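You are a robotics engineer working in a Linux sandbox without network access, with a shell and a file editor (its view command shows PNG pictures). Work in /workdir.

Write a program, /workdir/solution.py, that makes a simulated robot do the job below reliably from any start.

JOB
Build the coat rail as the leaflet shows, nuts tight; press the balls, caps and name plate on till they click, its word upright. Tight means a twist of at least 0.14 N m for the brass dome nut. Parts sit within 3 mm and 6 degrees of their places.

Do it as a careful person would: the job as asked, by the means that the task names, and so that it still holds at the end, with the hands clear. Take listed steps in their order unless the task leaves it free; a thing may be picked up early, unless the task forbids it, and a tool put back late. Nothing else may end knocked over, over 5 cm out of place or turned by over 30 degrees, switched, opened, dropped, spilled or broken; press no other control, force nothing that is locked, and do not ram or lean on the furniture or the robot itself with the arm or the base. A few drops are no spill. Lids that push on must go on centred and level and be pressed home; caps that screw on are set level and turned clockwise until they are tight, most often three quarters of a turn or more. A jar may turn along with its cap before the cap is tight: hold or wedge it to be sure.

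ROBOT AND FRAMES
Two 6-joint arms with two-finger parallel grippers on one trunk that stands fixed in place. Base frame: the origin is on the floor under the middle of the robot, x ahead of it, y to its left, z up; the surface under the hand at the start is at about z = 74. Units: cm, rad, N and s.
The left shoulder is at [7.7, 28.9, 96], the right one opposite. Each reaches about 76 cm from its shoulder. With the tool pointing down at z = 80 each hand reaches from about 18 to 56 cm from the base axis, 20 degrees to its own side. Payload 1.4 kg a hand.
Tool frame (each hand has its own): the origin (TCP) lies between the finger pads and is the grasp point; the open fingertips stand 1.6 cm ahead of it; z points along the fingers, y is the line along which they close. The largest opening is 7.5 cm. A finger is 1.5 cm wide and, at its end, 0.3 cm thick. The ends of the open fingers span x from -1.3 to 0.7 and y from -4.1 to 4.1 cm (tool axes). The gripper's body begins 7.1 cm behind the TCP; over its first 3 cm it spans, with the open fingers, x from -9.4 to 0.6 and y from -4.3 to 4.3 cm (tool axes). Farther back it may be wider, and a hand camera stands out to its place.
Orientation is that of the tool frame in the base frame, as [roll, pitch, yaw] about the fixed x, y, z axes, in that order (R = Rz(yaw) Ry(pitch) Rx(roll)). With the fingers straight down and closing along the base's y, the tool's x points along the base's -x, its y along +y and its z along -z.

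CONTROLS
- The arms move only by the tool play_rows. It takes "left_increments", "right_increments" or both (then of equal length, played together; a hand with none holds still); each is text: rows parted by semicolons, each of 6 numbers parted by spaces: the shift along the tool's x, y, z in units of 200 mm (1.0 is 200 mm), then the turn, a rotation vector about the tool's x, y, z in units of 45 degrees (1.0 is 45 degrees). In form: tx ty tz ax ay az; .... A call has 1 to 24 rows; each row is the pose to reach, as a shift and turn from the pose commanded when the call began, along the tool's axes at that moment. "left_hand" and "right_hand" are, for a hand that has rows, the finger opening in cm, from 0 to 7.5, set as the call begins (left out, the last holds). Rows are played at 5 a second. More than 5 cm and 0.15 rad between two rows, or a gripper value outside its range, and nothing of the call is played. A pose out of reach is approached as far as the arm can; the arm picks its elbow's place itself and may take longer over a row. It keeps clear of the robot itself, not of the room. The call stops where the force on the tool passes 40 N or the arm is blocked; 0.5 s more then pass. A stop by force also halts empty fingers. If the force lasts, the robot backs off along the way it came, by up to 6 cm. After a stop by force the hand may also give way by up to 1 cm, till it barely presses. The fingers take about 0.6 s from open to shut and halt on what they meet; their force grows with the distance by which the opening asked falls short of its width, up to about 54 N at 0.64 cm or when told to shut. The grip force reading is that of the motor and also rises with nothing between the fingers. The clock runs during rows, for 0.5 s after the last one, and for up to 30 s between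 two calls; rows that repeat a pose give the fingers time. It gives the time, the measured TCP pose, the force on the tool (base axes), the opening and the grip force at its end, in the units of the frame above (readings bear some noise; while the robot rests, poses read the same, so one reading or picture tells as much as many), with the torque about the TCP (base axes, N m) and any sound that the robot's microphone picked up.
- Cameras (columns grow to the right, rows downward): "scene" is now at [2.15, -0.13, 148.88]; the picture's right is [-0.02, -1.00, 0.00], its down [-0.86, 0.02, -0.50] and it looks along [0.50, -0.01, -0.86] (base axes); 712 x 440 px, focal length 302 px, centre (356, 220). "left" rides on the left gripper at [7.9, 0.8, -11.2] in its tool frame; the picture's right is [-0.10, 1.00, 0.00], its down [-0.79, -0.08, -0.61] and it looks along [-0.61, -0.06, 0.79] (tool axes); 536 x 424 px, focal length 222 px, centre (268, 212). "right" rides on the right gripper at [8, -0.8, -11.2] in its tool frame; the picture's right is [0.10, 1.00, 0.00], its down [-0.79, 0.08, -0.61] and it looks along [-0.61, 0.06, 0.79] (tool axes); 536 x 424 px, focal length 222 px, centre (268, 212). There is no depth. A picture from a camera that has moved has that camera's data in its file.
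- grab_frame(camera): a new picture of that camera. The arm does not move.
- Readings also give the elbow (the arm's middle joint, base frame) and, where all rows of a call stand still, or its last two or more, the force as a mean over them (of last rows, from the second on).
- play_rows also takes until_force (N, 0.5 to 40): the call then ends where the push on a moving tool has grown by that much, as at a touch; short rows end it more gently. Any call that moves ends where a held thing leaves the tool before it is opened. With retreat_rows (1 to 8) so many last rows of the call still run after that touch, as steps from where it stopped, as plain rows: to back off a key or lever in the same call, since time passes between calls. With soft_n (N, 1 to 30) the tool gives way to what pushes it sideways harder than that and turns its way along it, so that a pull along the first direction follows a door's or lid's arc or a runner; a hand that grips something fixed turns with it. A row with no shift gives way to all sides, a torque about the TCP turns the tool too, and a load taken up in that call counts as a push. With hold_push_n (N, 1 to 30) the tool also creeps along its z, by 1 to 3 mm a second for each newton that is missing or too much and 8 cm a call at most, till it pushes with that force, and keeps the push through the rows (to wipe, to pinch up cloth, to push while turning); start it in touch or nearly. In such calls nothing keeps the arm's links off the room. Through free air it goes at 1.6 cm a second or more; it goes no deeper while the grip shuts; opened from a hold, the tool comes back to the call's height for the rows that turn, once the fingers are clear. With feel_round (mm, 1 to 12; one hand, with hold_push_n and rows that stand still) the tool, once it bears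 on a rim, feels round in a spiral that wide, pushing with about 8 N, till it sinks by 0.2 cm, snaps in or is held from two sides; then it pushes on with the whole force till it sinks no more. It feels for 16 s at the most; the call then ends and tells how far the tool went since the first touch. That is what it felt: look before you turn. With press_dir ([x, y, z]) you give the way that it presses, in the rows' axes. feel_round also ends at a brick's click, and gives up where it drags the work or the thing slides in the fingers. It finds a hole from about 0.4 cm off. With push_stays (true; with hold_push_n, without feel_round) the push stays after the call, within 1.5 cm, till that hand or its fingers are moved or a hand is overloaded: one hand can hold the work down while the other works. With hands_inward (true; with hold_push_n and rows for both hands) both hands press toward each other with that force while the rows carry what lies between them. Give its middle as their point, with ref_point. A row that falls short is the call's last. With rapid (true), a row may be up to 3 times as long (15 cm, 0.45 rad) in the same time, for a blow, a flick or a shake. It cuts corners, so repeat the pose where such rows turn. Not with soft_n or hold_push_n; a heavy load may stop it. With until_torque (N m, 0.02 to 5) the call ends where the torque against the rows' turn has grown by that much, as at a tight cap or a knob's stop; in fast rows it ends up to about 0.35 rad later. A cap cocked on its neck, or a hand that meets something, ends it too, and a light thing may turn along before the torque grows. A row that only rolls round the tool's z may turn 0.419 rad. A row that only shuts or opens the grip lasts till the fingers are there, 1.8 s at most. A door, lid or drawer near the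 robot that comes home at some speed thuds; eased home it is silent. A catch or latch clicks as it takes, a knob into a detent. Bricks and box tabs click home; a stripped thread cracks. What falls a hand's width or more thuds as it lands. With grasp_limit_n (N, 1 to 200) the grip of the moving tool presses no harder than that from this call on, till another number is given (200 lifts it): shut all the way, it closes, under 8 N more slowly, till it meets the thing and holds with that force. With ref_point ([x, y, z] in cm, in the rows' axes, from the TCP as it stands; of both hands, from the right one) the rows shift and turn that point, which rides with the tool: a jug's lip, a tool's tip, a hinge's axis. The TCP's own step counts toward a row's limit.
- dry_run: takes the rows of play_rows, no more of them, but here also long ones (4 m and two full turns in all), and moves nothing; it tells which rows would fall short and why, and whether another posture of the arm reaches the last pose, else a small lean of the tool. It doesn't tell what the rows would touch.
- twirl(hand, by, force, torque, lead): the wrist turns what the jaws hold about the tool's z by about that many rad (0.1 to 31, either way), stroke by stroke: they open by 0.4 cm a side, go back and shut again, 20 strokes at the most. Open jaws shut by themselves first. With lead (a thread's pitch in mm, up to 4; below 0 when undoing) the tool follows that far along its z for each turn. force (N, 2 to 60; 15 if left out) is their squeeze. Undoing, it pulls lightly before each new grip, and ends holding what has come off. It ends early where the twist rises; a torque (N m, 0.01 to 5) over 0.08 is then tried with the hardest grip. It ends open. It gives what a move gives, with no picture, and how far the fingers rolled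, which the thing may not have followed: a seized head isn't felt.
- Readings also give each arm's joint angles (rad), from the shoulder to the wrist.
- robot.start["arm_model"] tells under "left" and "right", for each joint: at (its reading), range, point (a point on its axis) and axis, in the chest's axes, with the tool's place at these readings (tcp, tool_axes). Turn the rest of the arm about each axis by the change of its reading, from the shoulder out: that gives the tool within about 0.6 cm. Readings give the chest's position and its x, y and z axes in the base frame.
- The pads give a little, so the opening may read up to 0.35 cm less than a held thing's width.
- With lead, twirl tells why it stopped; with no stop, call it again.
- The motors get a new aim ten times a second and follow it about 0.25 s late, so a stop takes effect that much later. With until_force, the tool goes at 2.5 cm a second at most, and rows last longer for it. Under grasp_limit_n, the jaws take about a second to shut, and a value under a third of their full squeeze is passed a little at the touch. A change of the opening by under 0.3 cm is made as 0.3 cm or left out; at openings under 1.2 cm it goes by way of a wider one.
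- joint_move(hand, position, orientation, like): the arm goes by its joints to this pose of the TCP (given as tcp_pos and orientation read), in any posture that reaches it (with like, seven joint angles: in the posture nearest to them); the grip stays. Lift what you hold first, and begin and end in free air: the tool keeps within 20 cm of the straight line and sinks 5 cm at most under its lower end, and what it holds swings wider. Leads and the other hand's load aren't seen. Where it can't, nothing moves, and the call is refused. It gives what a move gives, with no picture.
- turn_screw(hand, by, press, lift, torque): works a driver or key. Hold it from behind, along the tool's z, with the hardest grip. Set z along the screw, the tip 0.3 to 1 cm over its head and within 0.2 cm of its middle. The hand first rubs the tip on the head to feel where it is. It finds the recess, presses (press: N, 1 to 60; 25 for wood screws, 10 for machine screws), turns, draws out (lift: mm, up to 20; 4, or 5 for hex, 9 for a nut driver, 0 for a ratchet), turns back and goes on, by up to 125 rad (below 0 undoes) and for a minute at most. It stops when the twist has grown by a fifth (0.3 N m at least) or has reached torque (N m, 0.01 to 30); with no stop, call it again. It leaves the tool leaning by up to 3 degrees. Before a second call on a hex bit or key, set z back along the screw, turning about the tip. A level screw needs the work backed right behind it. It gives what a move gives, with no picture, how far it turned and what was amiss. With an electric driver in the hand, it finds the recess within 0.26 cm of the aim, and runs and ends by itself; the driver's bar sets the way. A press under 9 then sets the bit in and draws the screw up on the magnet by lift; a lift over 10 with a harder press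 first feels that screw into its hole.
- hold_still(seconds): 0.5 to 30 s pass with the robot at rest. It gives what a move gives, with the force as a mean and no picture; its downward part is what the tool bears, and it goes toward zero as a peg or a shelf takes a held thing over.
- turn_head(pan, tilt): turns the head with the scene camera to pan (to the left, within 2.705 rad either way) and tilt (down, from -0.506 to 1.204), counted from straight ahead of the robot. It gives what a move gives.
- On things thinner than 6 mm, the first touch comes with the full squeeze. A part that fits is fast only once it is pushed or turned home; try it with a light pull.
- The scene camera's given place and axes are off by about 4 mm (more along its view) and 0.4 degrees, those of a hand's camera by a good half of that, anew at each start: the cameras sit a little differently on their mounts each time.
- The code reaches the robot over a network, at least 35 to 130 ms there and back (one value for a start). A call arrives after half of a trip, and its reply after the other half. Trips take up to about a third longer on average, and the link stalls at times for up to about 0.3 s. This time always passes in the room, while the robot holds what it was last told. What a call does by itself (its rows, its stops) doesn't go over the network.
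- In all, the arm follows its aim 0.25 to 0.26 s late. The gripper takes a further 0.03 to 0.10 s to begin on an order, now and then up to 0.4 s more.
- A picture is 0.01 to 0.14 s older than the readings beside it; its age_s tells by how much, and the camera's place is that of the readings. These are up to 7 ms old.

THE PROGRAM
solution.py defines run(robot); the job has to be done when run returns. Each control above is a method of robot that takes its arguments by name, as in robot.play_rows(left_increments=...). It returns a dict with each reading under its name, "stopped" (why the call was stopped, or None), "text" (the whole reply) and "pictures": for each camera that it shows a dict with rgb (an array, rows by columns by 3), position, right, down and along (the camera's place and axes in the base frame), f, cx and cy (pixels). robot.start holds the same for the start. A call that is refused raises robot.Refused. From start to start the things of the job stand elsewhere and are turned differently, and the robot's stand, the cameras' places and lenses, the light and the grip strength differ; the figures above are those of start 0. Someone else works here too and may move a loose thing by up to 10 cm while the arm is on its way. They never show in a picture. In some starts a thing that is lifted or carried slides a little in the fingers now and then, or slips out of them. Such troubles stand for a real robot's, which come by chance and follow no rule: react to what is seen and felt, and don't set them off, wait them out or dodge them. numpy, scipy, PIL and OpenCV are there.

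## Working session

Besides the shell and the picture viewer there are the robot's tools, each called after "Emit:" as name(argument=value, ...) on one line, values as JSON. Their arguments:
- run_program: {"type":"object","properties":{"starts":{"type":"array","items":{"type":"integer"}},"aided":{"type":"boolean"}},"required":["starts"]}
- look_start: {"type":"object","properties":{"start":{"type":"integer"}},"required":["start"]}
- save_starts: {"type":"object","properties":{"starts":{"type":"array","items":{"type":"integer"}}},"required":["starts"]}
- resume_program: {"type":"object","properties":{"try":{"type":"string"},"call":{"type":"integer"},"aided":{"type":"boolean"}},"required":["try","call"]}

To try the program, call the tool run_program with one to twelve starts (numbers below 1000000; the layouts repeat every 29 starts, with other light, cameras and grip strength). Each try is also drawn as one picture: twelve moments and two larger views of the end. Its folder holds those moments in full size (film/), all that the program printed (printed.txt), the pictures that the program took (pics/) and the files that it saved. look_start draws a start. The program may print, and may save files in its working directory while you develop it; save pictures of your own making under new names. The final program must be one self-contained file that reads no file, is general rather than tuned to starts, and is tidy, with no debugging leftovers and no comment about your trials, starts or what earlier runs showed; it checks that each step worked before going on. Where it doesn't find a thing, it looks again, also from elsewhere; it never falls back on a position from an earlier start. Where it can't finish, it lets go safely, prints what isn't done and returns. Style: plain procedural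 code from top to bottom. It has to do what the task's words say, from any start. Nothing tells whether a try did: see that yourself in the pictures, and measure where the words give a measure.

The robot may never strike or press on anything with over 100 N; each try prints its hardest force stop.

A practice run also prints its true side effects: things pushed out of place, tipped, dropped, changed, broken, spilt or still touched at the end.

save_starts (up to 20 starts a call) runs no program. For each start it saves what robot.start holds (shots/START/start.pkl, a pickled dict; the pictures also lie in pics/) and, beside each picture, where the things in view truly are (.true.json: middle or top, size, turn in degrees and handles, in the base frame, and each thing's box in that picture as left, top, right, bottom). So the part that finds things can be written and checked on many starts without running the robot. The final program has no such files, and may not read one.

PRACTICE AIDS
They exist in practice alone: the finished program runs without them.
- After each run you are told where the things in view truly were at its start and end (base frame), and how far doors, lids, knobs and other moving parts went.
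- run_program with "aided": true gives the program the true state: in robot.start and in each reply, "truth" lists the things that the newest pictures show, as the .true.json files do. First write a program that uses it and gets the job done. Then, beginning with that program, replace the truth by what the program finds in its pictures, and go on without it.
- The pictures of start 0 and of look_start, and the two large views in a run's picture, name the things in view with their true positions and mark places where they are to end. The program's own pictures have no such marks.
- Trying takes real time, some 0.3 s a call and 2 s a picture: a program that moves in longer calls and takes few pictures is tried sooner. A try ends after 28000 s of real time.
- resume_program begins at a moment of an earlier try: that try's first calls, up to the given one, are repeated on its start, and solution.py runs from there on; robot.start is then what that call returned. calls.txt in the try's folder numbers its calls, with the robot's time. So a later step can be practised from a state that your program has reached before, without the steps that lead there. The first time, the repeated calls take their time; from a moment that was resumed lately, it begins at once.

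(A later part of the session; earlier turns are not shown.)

```bash
cd /workdir/dev; cat m6_scene.py m7_space.py
```

```text
# ---------------------------------------------------- the table's fixtures

def box_kernel(half, yaw, step, rim=1.0):
    """Weights that give the mean over a turned rectangle, less that over a rim round it."""
    n = int((np.hypot(*half) + 1.5 * rim) / step)
    out = (np.abs(np.moveaxis(np.mgrid[-n:n + 1, -n:n + 1], 0, -1) * step @ rot(2, yaw)[:2, :2]) - half).max(-1)
    inside = ramp(out, step / 2, -step / 2)
    around = ramp(out, rim + step / 2, rim - step / 2) - inside
    return (inside / inside.sum() - 0.6 * around / around.sum()).astype(np.float32)


def find_rectangle(image, grid, half, yaws):
    """The pose of the rectangle that an image on a level grid shows best."""
    best = (0.4, None)
    for yaw in np.radians(yaws):
        scores = cv2.filter2D(image.astype(np.float32), -1, box_kernel(half, yaw, grid[1, 0, 0] - grid[0, 0, 0]))
        if scores.max() > best[0]:
            best = scores.max(), pose(grid.reshape(-1, 3)[scores.argmax()], rot(2, yaw))
    if best[1] is None:
        raise Trouble("the rail, the rack or the peg board is not to be seen")
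    return best[1]


def within(points, frame, half):
    """Whether points lie over a rectangle."""
    return (np.abs(apply(inverse(frame), points)[..., :2]) < half).all(-1)


def on_table(points, margin=0.0):
    return within(points, W.table, np.subtract(TOP, margin))


def find_table(view):
    """The table top's frame, from its front and right edges."""
    table = likeness("table", view.colours)

    def border(grid):
        share = sample(table, project(view, grid)).mean(1)
        rise = share[5:] - share[:-5]
        return rise.max(), grid[rise.argmax() + 2].mean(0)

    yaws = rot(2, np.radians(np.arange(-12, 12.1, 0.5)))
    fronts = [border(level_grid(pose([26, 10, TABLE], axes), 14, 55, 0.4)) for axes in yaws]
    best = np.argmax([rise for rise, _ in fronts])
    front = pose(fronts[best][1], yaws[best])
    corner = border(level_grid(front @ pose([58, -72, 0], rot(2, np.pi / 2)), 22, 20, 0.4))[1]
    return front @ pose([TOP[0], apply(inverse(front), corner)[1] + TOP[1], 0])


def find_leaflet(view):
    """The frame of the leaflet's lower edge."""
    paper = cv2.blur(likeness("name", view.colours) * np.minimum(view.colours[..., 1], 2), (3, 3))
    places = level_grid(shifted(W.rail @ pose([24, 0, 0]), (TABLE - RAIL_TOP) * UP), 14, 20, 1.0).reshape(-1, 3)
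    share = np.linspace(0.03, 0.97, 25)[:, None, None]
    border = (SHEET * share + np.roll(SHEET, 1, 0) * (1 - share)).reshape(-1, 3) - SHEET.mean(0)
    best = (-1, None)
    for axes in rot(2, np.radians(np.arange(-35, 36, 2))):
        inner, outer = (sample(paper, project(view, places[:, None] + (border * k + SHEET.mean(0)) @ axes.T))
                        for k in (0.955, 1.045))
        scores = (inner - outer).mean(1)
        if scores.max() > best[0]:
            best = scores.max(), pose(places[scores.argmax()], axes)
    return fit([view], [("name", [SHEET])], best[1], [1, 1, 0.1, 0.003, 0.02, 0.05], slack=0)[0]


def find_fixtures(view):
    W.table = find_table(view)
    grid = level_grid(pose([50, 15, 75.2]), 38, 70, 0.4)
    colours = sample(view.colours, project(view, grid))
    wood = likeness("wood", colours) * on_table(grid, 1)
    W.rail = find_rectangle(wood, grid, JIG, np.arange(-20, 21, 1.5))
    wood *= ~within(grid, W.rail, np.add(JIG, 0.6))
    W.board = find_rectangle(wood, grid, BOARD, np.arange(-90, 90, 3))
    plates = np.max([likeness(colour, colours) for colour in PLATES], 0)
    wood = np.maximum(wood, plates) * ~within(grid, W.board, np.add(BOARD, 0.6)) * (grid[..., 0] < W.rail[0, 3])
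    W.rack = find_rectangle(wood * on_table(grid, 1), grid, RACK, np.arange(-30, 31, 1.5))
    for name, half, top, low in (("rail", JIG, RAIL_TOP, 74.6), ("board", BOARD, 74.9, 74.9), ("rack", RACK, 74.6, 74.6)):
        t = shifted(getattr(W, name), (top - 75.2) * UP)
        model = [("wood", [slab(*half, TABLE - top, low - top)])]
        setattr(W, name, fit([view], model, t, [0.5, 0.5, 1e-3, 1e-4, 1e-4, 0.03], (3, 2), slack=0)[0])
    W.leaflet = find_leaflet(view)


def bare_height(view, points):
    """The height of the table, rail or peg board about these points, if the head sees nothing else there."""
    heights = np.full(len(points), np.nan)
    for material, top, where in (("table", TABLE, on_table(points, 1)), ("wood", 74.9, within(points, W.board, (10, 7.5))),
                                 ("wood", RAIL_TOP, within(points, W.rail, (4.2, 20.3)))):
        bare = cv2.erode((likeness(material, cv2.blur(view.colours, (3, 3))) > 0.5).astype(np.uint8), np.ones((7, 7)))
        heights[where & (sample(bare, project(view, points), cv2.INTER_NEAREST) > 0)] = top
    return heights


# ------------------------------------------------------------- loose parts

def material(part):
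    return part.colour or part.kind


def middle_of(part):
    return apply(part.pose, MIDDLE[part.kind])


def without(parts, part):
    return [one for one in parts if one is not part]


def floor_under(kind, point):
    """The height of what a part at this place most likely rests on."""
    for frame, half, top in ((W.rail, (5, 21), RAIL_TOP), (W.rail, JIG, 74.6),
                             (W.board, BOARD, 75.7 if kind == "cap" else 74.9),
                             (W.rack, RACK, 75.5 if kind == "plate" else 74.6)):
        if within(point, frame, half):
            return top
    return TABLE


def resting(kind, axes, place):
    """The pose of a part that is turned so, with its middle over a place and its lowest point at that height."""
    lowest = (np.concatenate(SHAPES[kind]) @ axes[..., 2, :, None]).min((-2, -1))
    return pose(place - axes @ MIDDLE[kind] * [1, 1, 0] - lowest[..., None] * UP, axes)


def match(sights, kind, t, span, rise=0.0):
    """The score and pose, shifted by up to span and rise, whose outline best parts a material from the rest.

    sights lists pictures, each with its map of that material."""
    middle = apply(t, MIDDLE[kind])
    scales = [view.f / max((middle - view.pose[:3, 3]) @ view.pose[:3, 2], 1) for view, _ in sights]
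    step = max(0.12 if span < 1.5 and not rise else 0.25, 0.6 / max(scales))
    places = level_grid(pose(middle), span, span, step).reshape(-1, 1, 3)
    places = (places + np.arange(-rise, rise + step / 2, step)[:, None] * UP).reshape(-1, 3)
    scores = np.zeros(len(places))
    for (view, like), scale in zip(sights, scales):
        _, pixels, normals = contour(view, SHAPES[kind], t, max(0.35 * scale, 1.5))
        if len(pixels) >= 8:
            pixels = pixels + (project(view, places) - project(view, middle))[:, None]
            depth = max(0.25 * scale, 1.1) * normals
            scores += (sample(like, pixels - depth) - 0.8 * sample(like, pixels + depth)).mean(1) / len(sights)
    return scores.max(), shifted(t, places[scores.argmax()] - middle)


def search(sights, kind, pixel, span):
    """The score and pose of the resting part that best suits pictures, near a pixel of the first."""
    best, view = (0, None), sights[0][0]
    floor = floor_under(kind, at_height(view, pixel, TABLE + 1.5))
    yaws = np.radians([0] if kind in ROUND else np.arange(0, 360 if kind == "hook" else 180, 12))
    for rest in RESTS[kind][:3 if kind == "hook" else 1]:
        if best[0] < 0.7:
            rise = apply(resting(kind, rest, np.zeros(3)), MIDDLE[kind])[2]
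            place = at_height(view, pixel, floor + rise) - rise * UP
            for yaw in yaws:
                score, t = match(sights, kind, resting(kind, rot(2, yaw) @ rest, place), span)
                best = (score, t) if score > best[0] else best
    return best


def likeness_map(view, name):
    """Where a picture shows a material, leaving out the leaflet and what is off the table, far off or fitted."""
    like = likeness(name, view.colours)
    if name in ("ball", "name"):
        shade = cv2.blur(cv2.erode(view.colours[..., 1], np.ones((3, 3))), (31, 31))
        like *= ramp(view.colours[..., 1] / (shade + 1e-3), 1.05, 1.25)
    if name == "name":
        size = int(0.9 * view.f / (view.pose[2, 3] - TABLE)) | 1
        like = cv2.morphologyEx(like, cv2.MORPH_CLOSE, cv2.getStructuringElement(cv2.MORPH_ELLIPSE, (size, size)))
    ground = at_height(view, np.dstack(np.indices(like.shape)[::-1]), TABLE)
    like *= view.free * on_table(ground, 0.7) * (1 - paint(view, [SHEET], W.leaflet, 2))
    like *= np.hypot(ground[..., 0] - 6, np.abs(ground[..., 1]) - 30) < 88
    for part in W.fitted:
        if material(part) == name or (name, material(part)) in (("nut", "yellow"), ("cap", "red"), ("ball", "name")):
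            like *= 1 - paint(view, SHAPES[part.kind], part.pose, 2)
    return like.astype(np.float32)


def find_all(view, kind, colour, taken):
    """The parts of a kind that a picture shows, the surest first; taken masks what other parts explain."""
    like = likeness_map(view, colour or kind) * (1 - taken)
    scale = view.f / (view.pose[2, 3] - TABLE) * 0.8
    seeds, parts = cv2.GaussianBlur(like, (0, 0), scale * (0.5 if kind in ROUND else 1.1)), []
    for _ in range(14):
        pixel = np.array(np.unravel_index(seeds.argmax(), seeds.shape)[::-1])
        if seeds.max() < (0.2 if kind == "hook" else 0.35):
            break
        score, t = search([(view, like)], kind, pixel, 1.0 if kind in ROUND else 3.0)
        cv2.circle(seeds, pixel, int(scale * (1.3 if kind in ROUND else 2.5)), 0, -1)
        if score > 0.35:
            if not any(one.kind == kind and np.linalg.norm((one.pose - t)[:2, 3]) < 1.5 for one in W.mirages):
                parts.append(SimpleNamespace(kind=kind, colour=colour, pose=t, score=score))
            free = 1 - paint(view, SHAPES[kind], t)
            like, seeds = like * free, seeds * cv2.erode(free, np.ones((3, 3)))
    return sorted(parts, key=lambda part: -part.score)


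COUNTS = {"plate": 1, "name": 1, "hook": 4, "ball": 4, "nut": 4, "cap": 2}


def find_parts(view):
    """The loose parts that a picture shows."""
    parts, taken = [], np.zeros(view.free.shape, np.uint8)
    for kind, count in COUNTS.items():
        for colour in PLATES if kind == "plate" else [None]:
            missing = count - sum(material(part) == (colour or kind) for part in W.fitted)
            found = find_all(view, kind, colour, taken)[:missing] if missing else []
            parts += found
            for part in found:
                if material(part) in ("yellow", "name"):
                    taken |= paint(view, SHAPES[kind], part.pose, 1)
    return parts


# ------------------------------------------------- keeping clear of things

def boxes_of(shape, t, rounded=0.0):
    """Boxes round a shape's pieces: frame, half sizes and the radius of the edges."""
    halves = [np.ptp(piece, axis=0) / 2 for piece in shape]
    return [(t @ pose(piece.min(0) + half), half, rounded * half.min()) for piece, half in zip(shape, halves)]


def part_boxes(parts, *but):
    return [box for part in parts if not any(part is one for one in but)
            for box in boxes_of(SHAPES[part.kind], part.pose, 0.8)]


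def fixed_boxes():
    boxes = [box for name, shape in FIXTURES.items() for box in boxes_of(shape, getattr(W, name))]
    boxes += boxes_of([slab(1.5, 21.5, 0, 30.5, at=(0.7, 0, 0))], W.leaflet @ pose(axes=rot(1, np.pi / 6)))
    return boxes + boxes_of(BODY, np.eye(4)) + part_boxes(W.fitted)


def obstacles(*but):
    return fixed_boxes() + part_boxes(W.parts, *but)


def hand_balls(opening):
    """Spheres (x, y, z, radius) that fill the fingers, the gripper's body, the wrist and the camera."""
    balls = []
    for z in (1.5, 1.1, 0.6, 0, -0.8, -1.7, -2.8, -4, -5.3):
        least, thin, thick = (np.interp(-z, -FINGER[:, 0], column) for column in FINGER.T[1:])
        n = int((FINGER_EDGE - least - thick) / max(thin, 0.6)) + 2
        row = np.linspace((least + thin / 2, thin / 2), (FINGER_EDGE - thick / 2, thick / 2), n)
        balls += [(x, side * (opening / 2 + radius), z, radius) for side in (1, -1) for x, radius in row]
    balls += [(x, y, -7.6, 1.6) for x in (-7.9, -5.5, -3.1, -0.8) for y in (-2.9, -1, 1, 2.9)]
    balls += [(-4.4, 0, z, 3.6) for z in (-11, -15, -19, -23)] + [(x, 0, -11.7, 1.1) for x in (0, 2, 4, 6)]
    return np.array(balls + [(8.4, 0, -11.6, 2.0)])


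def part_balls(kind, t):
    """Spheres along a part's surface."""
    points = np.concatenate(SHAPES[kind])
    points = points[np.unique(np.round(points / 0.8), axis=0, return_index=True)[1]]
    if kind in ("plate", "name"):
        points = np.concatenate([MIDDLE[kind] + (points - MIDDLE[kind]) * [a, b, 1] for a in (1, 0.4) for b in (1, 0.4)])
    return np.c_[apply(t, points), np.zeros(len(points))]


def clearance(t, balls, boxes, most=2.0):
    """How far spheres that ride on poses stay from the boxes, up to a most."""
    points = apply(t, balls[:, :3]).reshape(-1, 3)
    radii = np.tile(balls[:, 3], len(points) // len(balls))
    least = np.full(len(points), most)
    order = np.argsort(points[:, 2] - radii)
    points, radii = points[order], radii[order]
    low, high = points.min(0) - radii.max(), points.max(0) + radii.max()
    for frame, half, radius in boxes:
        middle, reach = frame[:3, 3], np.abs(frame[:3, :3]) @ half + most
        if (middle + reach > low).all() and (middle - reach < high).all():
            n = np.searchsorted(points[:, 2] - radii, middle[2] + reach[2])
            near = np.flatnonzero((np.abs(points[:n, 0] - middle[0]) < reach[0] + radii[:n])
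                                  & (np.abs(points[:n, 1] - middle[1]) < reach[1] + radii[:n]))
            out = np.abs((points[near] - middle) @ frame[:3, :3]) - half + radius
            far = np.linalg.norm(np.maximum(out, 0), axis=1) + np.minimum(out.max(1), 0) - radius - radii[near]
            least[order[near]] = np.minimum(least[order[near]], far)
    return least.reshape(t.shape[:-2] + (-1,)).min(-1)


def carried_balls(hand, opening=None):
    """The spheres of a hand and of what it holds."""
    balls = hand_balls(gap(hand) if opening is None else opening)
    if W.held and W.held.hand == hand:
        balls = np.r_[balls, part_balls(W.held.kind, W.held.in_hand)]
    return balls


# --------------------------------------------------------------- travelling

def other(hand):
    return "right" if hand == "left" else "left"


def reach_room(hand, t):
    """How far the joints are from their ends at these poses; below 0 is out of reach or near the other hand."""
    apart = np.linalg.norm((t - parking(other(hand)))[..., :2, 3], axis=-1)
    return np.where(apart > 20, joint_room(motors_for(hand, t)), -1)


def in_reach(hand, t, room=0.05):
    return reach_room(hand, t) > room


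def joint_path(hand, corners, step, spin):
    """True poses along straight ways in the joints, spaced evenly in time."""
    fine = np.concatenate([np.linspace(a, b, 30, endpoint=False) for a, b in zip(corners, corners[1:])] + [corners[-1:]])
    shifts, turns = steps_between(true_pose(hand, fine))
    time = np.r_[0, np.cumsum(np.maximum(shifts / step, turns / spin) + 1e-9)]
    paces = np.arange(int(time[-1]) + 3)
    paces = np.minimum(np.minimum(0.5 + 0.5 * paces, 0.2 + 0.35 * paces[::-1]), 1)
    at = np.cumsum(paces) / paces.sum() * time[-1]
    return true_pose(hand, np.stack([np.interp(at, time, joint) for joint in fine.T], 1))


def raised(hand, t, by):
    """Joint angles with the tool that much higher, and drawn in or out as far as the reach requires."""
    outward = unit((t[:3, 3] - arm_base(hand)) * [1, 1, 0])
    q = motors_for(hand, shifted(t, by * UP + np.outer([0, -0.25, 0.25, -0.5, 0.5, -1, 1, -1.5], by * outward)))
    return q[np.argmax(joint_room(q) > 0)] if (joint_room(q) > 0).any() else motors_for(hand, t)


def route(hand, target, balls, boxes):
    """The joint corners of the lowest way that keeps clear of the boxes, and by how much it does."""
    start, best = aimed(hand), (-np.inf, None)
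    ends = np.minimum(clearance(np.array([start, target]), balls, boxes) - 0.25, 1.3)
    heights = np.array([start[2, 3], target[2, 3]])
    for level in [0, *(heights.min() + np.array([1.5, 3, 5, 7, 9, 12, 16, 20, 25]))]:
        rises = np.maximum(level - heights, 0)
        corners = np.array([motors_for(hand, start), raised(hand, start, rises[0]),
                            raised(hand, target, rises[1]), motors_for(hand, target)])
        path = joint_path(hand, corners, 0.8, 0.06)
        away = [np.linalg.norm(path[:, :3, 3] - end[:3, 3], axis=1) for end in (start, target)]
        needed = np.minimum(np.minimum(ends[0] + 0.1 * away[0], ends[1] + 0.1 * away[1]), 1.3)
        spare = (clearance(path, balls, boxes) - needed).min()
        if spare > best[0] + 0.05:
            best = spare, corners
        if spare > 0:
            break
    return best[1], best[0]


def travel(hand, target, opening=None):
    """Takes a hand to a pose over and round whatever is in the way."""
    if not in_reach(hand, target, 0):
        raise Trouble("a place is out of reach")
    if W.working != hand:
        park()
        W.working = hand
    corners, spare = route(hand, target, carried_balls(hand, opening), obstacles())
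    if spare < -1.2:
        raise Trouble("there is no clear way")
    path = joint_path(hand, corners, 3.0 if W.held else 4.5, 0.14)
    if not play(hand, np.r_[path, path[-1:]], opening) and np.linalg.norm((tool(hand) - target)[:3, 3]) > 1.5:
        raise Trouble("the arm was stopped on its way")


def park():
    if W.working:
        travel(W.working, parking(W.working))
    W.working = None


def aimed_at(hand, point, rolls, near, far):
    """Random tool poses with these rolls, whose camera has a point in its free field at such a distance."""
    n, outward = len(rolls), np.arctan2(*(point - arm_base(hand))[1::-1])
    axes = pointing(outward, W.rng.uniform(-0.5, 1.1, n), W.rng.uniform(-0.5, 0.5, n)) @ rot(2, rolls)
    camera = pose(axes=axes) @ mount(hand)
    ray = unit(camera[:, :3, :3] @ W.rng.uniform([-0.5, -0.62, 1], [0.5, -0.42, 1], (n, 3))[..., None] @ [1])
    t = pose(point - ray * W.rng.uniform(near, far, (n, 1)) - camera[:, :3, 3], axes)
    return t[in_reach(hand, t, 0.08) & (np.abs(motors_for(hand, t)[:, 4]) < 0.45) & (ray[:, 2] < -0.3)]


def viewpoints(hand, point, count):
    """Tool poses from which a hand's camera has close, free and well spread views of a point."""
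    t = aimed_at(hand, point, W.rng.uniform(-1.7, 1.7, 2000), 14, 28)[:500]
    boxes = obstacles()
    t = t[clearance(t, hand_balls(4), boxes) > 1.5] if len(t) else t
    if not len(t):
        raise Trouble("a place cannot be looked at")
    eyes = (t @ mount(hand))[:, :3, 3] - point
    sights = pose(point + unit(eyes)[:, None] * np.arange(2, 12, 0.7)[:, None])
    hidden = clearance(sights, np.zeros((1, 4)), boxes).min(1) < 0.4
    q, last, chosen = motors_for(hand, t), motors(hand), []
    cost = np.linalg.norm(eyes, axis=1) / 7 + 3 * hidden + 3 * ramp(unit(eyes)[:, 2], 0.55, 0.2) + 2 * ramp(q[:, 2], 1, 0.6)
    for _ in range(count):
        apart = np.arccos(np.clip(unit(eyes) @ unit(eyes[chosen]).T, -1, 1)).min(1, initial=0.9)
        chosen.append(np.argmin(cost + 0.3 * np.abs(q - last).max(1) - 4 * apart))
        last = q[chosen[-1]]
    return t[chosen]


def look_round(hand, point, count):
    views = []
    for t in viewpoints(hand, point, count):
        travel(hand, t, 4)
        views.append(prepare(grab(hand)))
    return views


def look_from_head():
    park()
    return prepare(grab("scene"))


def calibration_tour(hand):
    """Poses of all kinds from which a hand's camera sees the fixtures."""
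    spots = [apply(W.rail, [-2, y * SIDE[hand], 0]) for y in (15, 5, -5)]
    spots += [W.rack[:3, 3], apply(W.rack, [0, 9, 0])] if hand == "left" else [W.board[:3, 3]] * 2
    boxes, poses, n, rng = obstacles(), [], 500, W.rng
    for k, roll in enumerate(np.linspace(-1.7, 1.7, 16)):
        spot = spots[3 * k % 5]
        outward = np.arctan2(*(spot - arm_base(hand))[1::-1])
        axes = pointing(outward, rng.uniform(-0.3, 0.8, n), rng.uniform(-0.35, 0.35, n)) @ rot(2, roll)
        camera = pose(axes=axes) @ MOUNT[hand]
        ray = unit(camera[:, :3, 2] - 0.5 * camera[:, :3, 1])
        t = pose(spot + rng.normal(size=(n, 3)) * [2, 2, 0] - ray * rng.uniform(19, 28, (n, 1)) - camera[:, :3, 3], axes)
        t = t[in_reach(hand, t, 0.1) & (t[:, 2, 3] > 84) & (ray[:, 2] < -0.7)][:40]
        poses += list(t[clearance(t, hand_balls(7.5) + [0, 0, 0, 2.5], boxes) > 1.9][:1]) if len(t) else []
    return poses


def survey():
    """Finds the fixtures and the parts with the head, which then stays as it is.  Returns its picture."""
    for pan, tilt in ((0.25, 1.0), (0.1, 1.05), (0.4, 0.95), (0.25, 1.15), (0.2, 0.85)):
        W.robot.turn_head(pan=pan, tilt=tilt)
        W.reply = W.robot.hold_still(seconds=0.5)
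        view = look_from_head()
        try:
            find_fixtures(view)
        except Trouble:
            continue
        W.parts = find_parts(view)
        return view
    raise Trouble("the rail, the rack or the peg board is not to be seen")


def calibrate():
    """Finds the errors of the arms and the head, and with them the true places of the fixtures."""
    for hand in SIDE:
        play(hand, joint_path(hand, np.array([motors(hand), motors_for(hand, parking(hand))]), 4.5, 0.14))
    views = [survey()]
    for _ in range(3):
        for hand in SIDE:
            for t in calibration_tour(hand):
                try:
                    travel(hand, t)
                    views.append(grab(hand))
                except Trouble:
                    lift(hand, 3)
        if adjust_bundle(views):
            find_fixtures(views[0])
            W.parts = find_parts(views[0])
            near = [prepare(view) for view in views[1::2]]
            t, quality = fit(near, landmarks(0, 30), W.rail, [0.5, 0.5, 0.15, 1e-3, 1e-3, 0.02], (10, 6, 4, 2.5), slack=5e-4)
            note("rail", (inverse(W.rail) @ t)[:3, 3], yaw_of(t) - yaw_of(W.rail), quality)
            W.rail = t
            return
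    raise Trouble("the arms could not be calibrated")
```

```bash
cd /workdir/dev; cat m8_examine.py m90_plan.py
```

```text
# ------------------------------------------------- measuring a part closely

# The name plate's lettering, a sign to the millimetre.
WORD = np.pad([[".+#".index(sign) for sign in row] for row in """
.++++....++#++...+++#+..++#++++..+##+.
+#####..+#####+..+####+.+#####++#####+
##++##+.###+##+..+####+.+####+.+##+###
##..+#+.##+.+##..+####+...##+..+#+.+##
##..+#+.##+.+##..+#+##+...##+..+##+...
##..+++.##+.+##..##++##...##+..+###+..
##......##+.+##..##++##...##+...+###+.
##......##+.+##..##.+##...##+....+###.
##..+...##+.+##..##..##...##+.....+###
##..##+.##+.+##..##..##...##+..+++.+##
##..##+.##+.+##.+######+..##+..+##..##
##..##+.##+.+##.+######+..##+..+##..##
###+##+.+##+##+.+##..##+..##+..+##+###
+#####..+#####+.+##..##+..##+...#####+
.++++.....+#+...+++..+++..+++....+##+.
""".split()], ((1, 1), (2, 2))).ravel()
WORD_SPOTS = -level_grid(pose([0, 0, -1.0]), 0.8, 2.05, 0.1).reshape(-1, 3)


def word_misses(view, t):
    """How a picture differs from the lettering for poses of the name plate; 2 in squares is no likeness."""
    pixels = project(view, apply(t, WORD_SPOTS))
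    free = sample(view.free, pixels, cv2.INTER_NEAREST)[0]
    seen, wanted = (unit(free * (x - (free * x).sum(-1, keepdims=True) / max(free.sum(), 1)))
                    for x in (sample(view.colours[..., 1].copy(), pixels), -WORD))
    return seen - wanted


def fit_word(view, t, span):
    """Moves the name plate in its own plane till its lettering lies on that in a picture."""
    x, steps = np.zeros(3), np.diag([0.04, 0.04, 0.02])

    def moved(x):
        return t @ pose(x * [1, 1, 0], rot(2, x[..., 2]))

    for yaw in (0, -0.07, 0.07):
        tries = np.r_[[x], level_grid(pose([0, 0, yaw]), span, span, 0.12).reshape(-1, 3)]
        x = tries[(word_misses(view, moved(tries)) ** 2).sum(1).argmin()]
    for _ in range(5):
        misses = word_misses(view, moved(x + np.r_[0 * steps[:1], steps, -steps]))
        slopes = (misses[1:4] - misses[4:]) / (2 * steps.sum(1, keepdims=True))
        x = x - np.linalg.solve(slopes @ slopes.T + np.eye(3), slopes @ misses[0])
    return moved(x), 1 - (misses[0] ** 2).sum() / 2


def find_word(views, t):
    """The name plate's pose near this one, by its lettering, and how well that shows in each picture."""
    ways = [[fit_word(view, t @ pose(axes=rot(2, yaw)), 0.6) for view in views] for yaw in (0, np.pi)]
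    poses, quality = map(np.array, zip(*max(ways, key=lambda fits: sum(q for _, q in fits))))
    weights = ramp(quality, 0.5, 0.8) + 1e-6
    centres = apply(poses, UP)
    sights = unit(centres - [view.pose[:3, 3] for view in views])
    across = weights[:, None, None] * (1.002 * np.eye(3) - sights[:, None] * sights[..., None])
    centre = np.linalg.solve(across.sum(0), (across @ centres[..., None]).sum(0))[:, 0]
    axes = Rotation.from_matrix(poses[:, :3, :3]).mean(weights).as_matrix()
    return pose(centre - axes[:, 2], axes), quality


def outline(part):
    return [("china" if part.kind in ("ball", "name") else material(part), SHAPES[part.kind])]


def tilted(kind, middle, axis):
    """The poses of a round part with this middle and axis; its y axis lies level."""
    x, y, z = np.moveaxis(axis, -1, 0)
    axes = rot(2, np.arctan2(y, x)) @ rot(1, np.arctan2(np.hypot(x, y), z))
    return pose(middle - axes @ MIDDLE[kind], axes)


# Points round a circle, each with a 1 appended, and evenly spread directions from straight up on.
CIRCLE = lathe([(1, 1)], n=48)
DIRECTIONS = rot(2, 2.39996 * np.arange(1200)) @ rot(1, np.arccos(np.linspace(1, -1, 1200))) @ UP


def robust_circles(radii, trust, tolerances):
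    """The shifts and sizes of the circles that best suit rows of radii, and what is left of those."""
    left = radii - np.median(radii, -1, keepdims=True)
    for tolerance in tolerances:
        weights = trust / (1 + (left / tolerance) ** 2) + 1e-4
        circles = np.linalg.solve(CIRCLE.T * weights[..., None, :] @ CIRCLE, ((weights * radii) @ CIRCLE)[..., None])[..., 0]
        left = radii - circles @ CIRCLE.T
    return circles, left


def rim(view, name, middle):
    """A round part's outline: its middle, the picture's axes there, and all round its radius and how sure that is."""
    along = unit(middle - view.pose[:3, 3])
    right = unit(np.cross(view.pose[:3, 1], along))
    across, shift = np.array([right, np.cross(along, right)]), np.zeros(2)
    for reach in (0.5, 0.35, 0.3):
        middle = middle + shift @ across
        pixels, beyond = (project(view, middle + radius * CIRCLE[:, :2] @ across) for radius in (1.05, 1.15))
        scale = 10 * np.linalg.norm(beyond - pixels, axis=1)
        offsets, scores = edge_scores(view, name, pixels, unit(beyond - pixels), np.ceil(2 * reach * scale.mean()) / 2)
        trust = scores.max(1) * sample(view.free, pixels, cv2.INTER_NEAREST)
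        peak = np.maximum(scores - 0.6 * scores.max(1, keepdims=True), 0) + 1e-9
        peak *= np.abs(offsets - offsets[scores.argmax(1), None]) < 1.6
        radii = 1.05 + peak @ offsets / peak.sum(1) / scale
        shift = robust_circles(radii, trust, (0.3, 0.15, 0.15))[0][:2]
    return middle, across, radii, trust


def axis_misfit(view, part, middle):
    """For each direction of a round part's axis: how ill its outline suits a picture, and how plainly its hole shows."""
    kind = part.kind
    middle, across, radii, trust = rim(view, outline(part)[0][0], middle)
    sight = middle - view.pose[:3, 3]
    cosines = (DIRECTIONS @ unit(CIRCLE[:, :2] @ across - sight / (sight @ sight)).T)[..., None]
    radius, height = np.transpose(ROUND[kind])
    widths = (cosines * (height - MIDDLE[kind][2]) + np.sqrt(np.abs(1 - cosines ** 2)) * radius).max(-1)
    model = np.min([np.roll(widths, k, -1) / CIRCLE[k, 0] for k in range(-6, 7)], 0)
    circles, left = robust_circles(radii - model, trust, (0.15, 0.06, 0.04))
    misfit = np.log1p((left / 0.025) ** 2) @ trust + np.minimum((circles[:, 2] / 0.04) ** 2, 20)
    poses = tilted(kind, middle + circles[:, :2] @ across, DIRECTIONS)
    hole, *ring = UNDERSIDES[kind]
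    inner, outer = (np.sort(sample(view.colours[..., 1].copy(), project(view, apply(poses, lathe(np.c_[pair, [0, 0]], n=8)))))
                    for pair in ((0.35 * hole, 0.7 * hole), ring))
    facing = ramp(DIRECTIONS @ unit(sight), 0.2, 0.45) * sample(view.free, project(view, poses[:, :3, 3]), cv2.INTER_NEAREST)
    return misfit, facing * (np.clip(1 - inner[:, :8].mean(1) / (outer[:, 1] + 0.01), 0, 0.35) - 0.1)


def locate_round(views, part, t):
    """A round part's pose near this one, with the way that it points."""
    kind = part.kind
    middle = apply(fit(views, outline(part), t, [0.3, 0.3, 0.3, 1e-4, 1e-4, 1e-4])[0], MIDDLE[kind])
    misfit, hole = np.sum([axis_misfit(view, part, middle) for view in views], 0)
    misfit[[0, -1]] *= 0.85
    axis = DIRECTIONS[np.argmin(misfit - 100 * hole)]
    D.info = misfit - 100 * hole
    t = tilted(kind, middle, UP if axis[2] > np.cos(0.15) else axis)
    return fit(views, outline(part), t, [0.4, 0.4, 0.4, 1e-4, 1e-4, 1e-4], (7, 4, 2.5))


def locate(views, part):
    """A part's pose in pictures from a hand, and how well it fits each."""
    kind, middle = part.kind, apply(part.pose, MIDDLE[part.kind])
    name = outline(part)[0][0]
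    sights = [(view, likeness_map(view, name)) for view in views]
    if kind in ROUND:
        return locate_round(views, part, match(sights, kind, tilted(kind, middle, UP), 1.25, 1.75)[1])
    tries = [match(sights, kind, pose(middle, rot(2, yaw)) @ shifted(part.pose, -middle), 1.25, 0.75) for yaw in (0, -0.15, 0.15)]
    if max(score for score, _ in tries) < 0.6:
        tries.append(search(sights, kind, project(views[0], middle), 2.5))
    t = max(tries, key=lambda pair: pair[0])[1]
    lean = 1e-4 if kind == "name" else 0.04
    t, quality = fit(views, outline(part), t, [0.4, 0.4, 0.4, lean, lean, 0.12], (8, 5, 3, 2.5))
    D.info = [round(score, 2) for score, _ in tries]
    return find_word(views, t) if kind == "name" else (t, quality)


# ------------------------------------------------------------------- grips

# In the tool frame: where the pads meet a part, the fingers' corners, and spheres
# at the gripper's body and camera, which are the first to touch a floor.
PAD = np.array([-0.1, 0, 1.05])
TIPS = np.array([[0.7, 0, 1.6], [-0.9, 0, 1.6], [-1.3, 0, 1.2]])
BULK = np.array([[-9.4, 4.3, -5.5, 0.5], [-9.4, -4.3, -5.5, 0.5], [8.4, 0, -11.6, 2.4]])
# The turns about its own axis that leave a part as it is, clockwise.
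TURNS = {"plate": pose(axes=rot(2, [0, np.pi])), "hook": pose()[None], "name": pose()[None],
         **{kind: pose(axes=rot(2, -np.radians(np.arange(0, 360, 10)))) for kind in ROUND}}


def tip_height(t):
    return apply(t, TIPS)[..., 2].min(-1)


def level_grip(t, floor):
    """Whether the fingers close level and the rest of the hand stays above a floor."""
    return ((apply(t, BULK[:, :3])[..., 2] - BULK[:, 3]).min(-1) > floor) & (np.abs(t[..., 2, 1]) < 0.2)


def grips_on(kind, contact, width, yaws, pitches, low=0.2, cost=0.0, final=True):
    """Grips round a point of a part, with the fingers at least low above whatever side it rests on."""
    yaw, pitch = (np.radians(angles).ravel() for angles in np.meshgrid(yaws, pitches))
    t = pose(contact, pointing(yaw, pitch)) @ pose(-PAD)
    for rest in RESTS[kind]:
        lying = resting(kind, rest, np.zeros(3)) @ t
        rise = np.maximum(low - tip_height(lying), 0)
        t = shifted(t, np.outer(rise * level_grip(lying, -rise), rest[2]))
    grips = np.recarray(len(t), [("pose", float, (4, 4)), ("width", float), ("cost", float), ("final", bool)])
    grips.pose, grips.width, grips.cost = t, width, cost + 0.5 * np.minimum(np.abs(pitch - 0.2), 1)
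    grips.final = final & level_grip(t, 0)
    return grips


def all_grips():
    steep, all_round = np.arange(-30, 51, 10), np.arange(-170, 181, 10)
    grips = {
        "plate": [grips_on("plate", [x, 0, 0.2], 3.36, [0], steep, low, abs(x) + cost)
                  for x in (0, -1, 1) for low, cost in ((-0.25, 0), (-0.03, 2.5))],
        "hook": [grips_on("hook", [-1.9, 0, 0.2], 1.8, [0, 180], steep, -0.03),
                 grips_on("hook", HOOK_TIP - [0, 0, 0.2], 1.2, np.arange(0, 360, 22.5), np.arange(-30, 141, 10), 0.1, 1, False)],
        "nut": [grips_on("nut", [0, 0, 0.65], 2.14, [0], all_round)],
        "ball": [grips_on("ball", [0, 0, 0.85], 2.2, [0], all_round, 0.25)],
        "cap": [grips_on("cap", [0, 0, 0.5], 2.05, [0], all_round)],
        "name": [grips_on("name", [0, 0, 0.5], 5.54, [0, 180], all_round),
                 grips_on("name", [0, 0, 0.5], 2.6, [90, 270], steep)]}
    return {kind: np.concatenate(sets).view(np.recarray) for kind, sets in grips.items()}


GRIPS = all_grips()
CRAMPED = 8


def hand_room(tools, opening, boxes, heights=(0.3,), stride=1):
    """How clear the hand is at these heights above tool poses, with a margin round its bulk."""
    balls = hand_balls(opening)[::-stride]
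    balls[:, 3] += 0.5 * ramp(balls[:, 2], -1, -10)
    return np.concatenate([clearance(shifted(tools[i:i + 400, None], np.outer(heights, UP)), balls, boxes, 0.6).min(1)
                           for i in range(0, len(tools), 400)])


def effort(hand, tools, widths, boxes, possible=True, rough=False):
    """How awkward it is to grip at these tool poses: above CRAMPED the fingers may scrape, infinite cannot be done."""
    cost = np.where(np.broadcast_to(possible, tools.shape[:-2]), 0.0, np.inf)
    for height in (0, 2.5):
        which = np.isfinite(cost)
        room = reach_room(hand, shifted(tools[which], height * UP))
        cost[which] += np.where(room > (0.005 if W.held else 0.04), 0.7 * ramp(room, 0.4, 0), np.inf)
    for width in np.unique(widths):
        which = np.isfinite(cost) & (widths == width)
        if which.any():
            loose = hand_room(tools[which], width + 1.6, boxes, stride=3 if rough else 1)
            tight = loose if rough else hand_room(tools[which], width + 0.7, boxes, (0.3, 1.2, 2.4))
            scrape = np.where(tight > (0.12 if rough else -0.4), CRAMPED + 40 * (0.12 - tight), np.inf)
            cost[which] += 2 * ramp(loose, 0.25, -0.2) + np.where(tight > 0.12, 0, scrape)
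    return cost


def opening_for(t, width, boxes):
    """How wide to open the fingers round a part at this tool pose."""
    for spare, margin in ((1.5, 0.18), (0.85, 0.05)):
        if hand_room(t[None], width + spare, boxes, (0.3, 1.2, 2.4))[0] > margin:
            return width + spare
    return width + 0.5


def over(floor, tools):
    """Tool poses raised as far as their fingers would reach below a floor, and by how much."""
    rise = np.maximum(floor - tip_height(tools), 0)
    return shifted(tools, rise[..., None] * UP), rise


def free_strokes(cost):
    """For each turn of a hand about a nut, how many steps it can go on clockwise, and the cost of such strokes."""
    ahead = np.array([np.roll(cost, -i, -1) for i in range(19)])
    steps = 4 + np.cumprod(ahead[5:] < CRAMPED, 0).sum(0)
    return steps, ahead[:5].max(0) + 20 / steps


def seat_effort(hand, kind, seat, grips, boxes):
    """The costs of fitting a part, for each grip and each turn of the part."""
    tools = over(seat[2, 3], (seat @ TURNS[kind])[None] @ grips.pose[:, None])[0]
    cost = effort(hand, tools, grips.width[:, None], boxes, grips.final[:, None])
    return free_strokes(cost)[1] if kind == "nut" else cost


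def put_effort(hand, places, grips, boxes, rough=False):
    """The tool poses and costs of putting a part on the table, and how far it is left to drop."""
    tools, drop = over(TABLE, places[..., None, :, :] @ grips.pose)
    cost = effort(hand, tools, grips.width, boxes, (drop < 0.33) & level_grip(tools, TABLE), rough)
    return tools, cost + 3 * drop, drop


def free_spots(kind, boxes):
    """Well spread places on the table that have room for a part, and how crowded they are."""
    size = np.linalg.norm((np.concatenate(SHAPES[kind]) - MIDDLE[kind])[:, :2], axis=1).max()
    spots = level_grid(pose([44, 0, TABLE]), 21, 66, 1.5).reshape(-1, 3)
    distance = np.hypot(spots[:, 0] - 6, np.abs(spots[:, 1]) - 30)
    spots = spots[on_table(spots, size + 3) & (distance < 56)]
    room = clearance(pose(spots + 0.3 * UP), np.zeros((1, 4)), boxes[1:], size + 6) - size
    liking, chosen = room - 0.03 * np.abs(spots[:, 1]) - 0.05 * spots[:, 0] + W.rng.random(len(room)) * W.whim, []
    liking[room < 1.5] = -np.inf
    while np.isfinite(liking.max()) and len(chosen) < 30:
        chosen.append(liking.argmax())
        spacing = 5 if abs(spots[chosen[-1], 1]) < 15 else 9
        liking[np.linalg.norm(spots - spots[chosen[-1]], axis=1) < spacing] = -np.inf
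    return spots[chosen], ramp(room[chosen], 6, 1)


def staging(part, to_seat, boxes):
    """Ways of putting a part down to take it anew, till it is in a grip that suits its seat.

    Returns the poses on the table, the cost from each on, and the cost from each hand and grip on."""
    kind, grips = part.kind, GRIPS[part.kind]
    overturned = part.pose[2, 2] < 0.4 and kind not in ("plate", "hook")
    rests, leans = (np.array(RESTS[kind]), np.array([0, 0.22, -0.22])) if overturned else (np.eye(3)[None], np.zeros(1))
    axes = rot(2, np.radians(np.arange(0, 360, 30))) @ rot(1, leans)[:, None] @ rests[:, None, None]
    spots, crowding = free_spots(kind, boxes)
    places = resting(kind, axes, spots[:, None, None, None])
    # The axes are hand, spot, rest, lean, yaw and grip.
    put, drop = map(np.array, zip(*[put_effort(hand, places, grips, boxes, True)[1:] for hand in SIDE]))
    take = np.where(drop < 0.06, put + grips.cost, np.inf)[:, :, :, :1]
    to_put = np.full(to_seat.shape, np.inf)
    for _ in range(4):
        onward = np.where(rests[:, 2:, 2] > 0.9, np.minimum(to_seat, to_put)[:, None], to_put[:, None])
        rest_of_way = (take + onward[:, None, :, None, None]).min((0, 5))
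        if kind in ROUND:
            standing = np.abs(rests[:, 2, 2]) > 0.9
            rest_of_way[:, standing] = rest_of_way[:, standing].min(-1, keepdims=True)
        rest_of_way = rest_of_way + 2.5 + crowding[:, None, None, None] + 3 * np.abs(leans)[:, None]
        to_put = (put + rest_of_way[..., None]).min((1, 2, 3, 4))
    return places.reshape(-1, 4, 4), rest_of_way.ravel(), to_put


def stands_level(part):
    """Whether a part is upright on something flat, and so fit to go straight to its seat."""
    middle = middle_of(part)
    return (part.pose[2, 2] > 0.993 and abs(part.pose[2, 3] - floor_under(part.kind, middle)) < 0.45
            and (part.kind == "plate" or not within(middle, W.rack, np.add(RACK, 0.8))))


def is_on(part, seat):
    """Whether a part lies on its seat, though maybe not yet fast."""
    off = inverse(seat) @ part.pose
    turned = abs(wrap(yaw_of(off) * len(TURNS[part.kind]))) / len(TURNS[part.kind])
    height = 0.45 if part.kind in ("plate", "hook") else 0.9
    return np.hypot(*off[:2, 3]) < 0.6 and abs(off[2, 3]) < height and off[2, 2] > 0.985 and turned < 0.15


def take_effort(part, hands, boxes):
    """The tool poses and costs of taking a part, for each hand, each turn of the part and each grip."""
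    kind, grips = part.kind, GRIPS[part.kind]
    lowest = apply(part.pose, np.concatenate(SHAPES[kind]))[:, 2].min()
    lying = shifted(part.pose, np.clip(floor_under(kind, middle_of(part)) - lowest, 0, 0.3) * UP)
    tools = (lying @ TURNS[kind])[:, None] @ grips.pose
    boxes = boxes + (boxes_of(SHAPES[kind], lying, 0.9) if kind == "hook" else [])
    cost = np.array([effort(hand, tools, grips.width, boxes, level_grip(tools, TABLE) & (hand in hands)) for hand in SIDE])
    return tools, cost + grips.cost + 4 * np.abs(tools[..., 2, 1])


def in_the_way(part):
    """The loose parts that lie on a part, or else those that keep the fingers from it."""
    others = [one for one in without(W.parts, part) if np.linalg.norm(middle_of(one) - middle_of(part)) < 25]
    if part.kind in ("plate", "name"):
        riders = [one for one in others if one.kind in ROUND and middle_of(one)[2] > middle_of(part)[2] + 0.2
                  and within(middle_of(one), part.pose, SHAPES[part.kind][0].max(0)[:2] + 0.85)]
        if riders:
            return riders
    now = take_effort(part, SIDE, obstacles(part))[1].min()
    if now < CRAMPED:
        return []
    tools, free = take_effort(part, SIDE, fixed_boxes())
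    _, turned, grip = np.unravel_index(free.argmin(), free.shape)
    return [one for one in others if free.min() + 4 < now and hand_room(
        tools[turned, grip][None], GRIPS[part.kind].width[grip] + 0.7, part_boxes([one]), (0.3, 1.2, 2.4))[0] < 0.12]


def plan(part, seat, hands):
    """The best way to take a part with one of these hands; with no seat it is only to be put aside.

    The plan's places are None if the part can go straight to its seat."""
    kind, grips, boxes = part.kind, GRIPS[part.kind], obstacles(part)
    tools, take = take_effort(part, hands, boxes)
    take += W.rng.random(take.shape) * W.whim
    if not np.isfinite(take).any():
        return None
    to_seat, total = np.zeros((2, len(grips))), np.full(take.shape, np.inf)
    if seat is not None:
        to_seat = np.array([seat_effort(hand, kind, seat, grips, boxes).min(1) for hand in SIDE])
        total = take + to_seat[:, None] if stands_level(part) or is_on(part, seat) else total
    places = onward = None
    if not total.min() < take.min() + to_seat.min() + 2.5:
        *ways, to_put = staging(part, to_seat, boxes)
        if (take + to_put[:, None]).min() < total.min():
            total, (places, onward) = take + to_put[:, None], ways
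    if not np.isfinite(total.min()):
        return None
    hand, turned, grip = np.unravel_index(total.argmin(), total.shape)
    return SimpleNamespace(hand=list(SIDE)[hand], pose=part.pose @ TURNS[kind][turned], grip=grips[grip:grip + 1].copy(),
                           opening=opening_for(tools[turned, grip], grips.width[grip], boxes),
                           places=places, onward=onward, cost=total.min())
```

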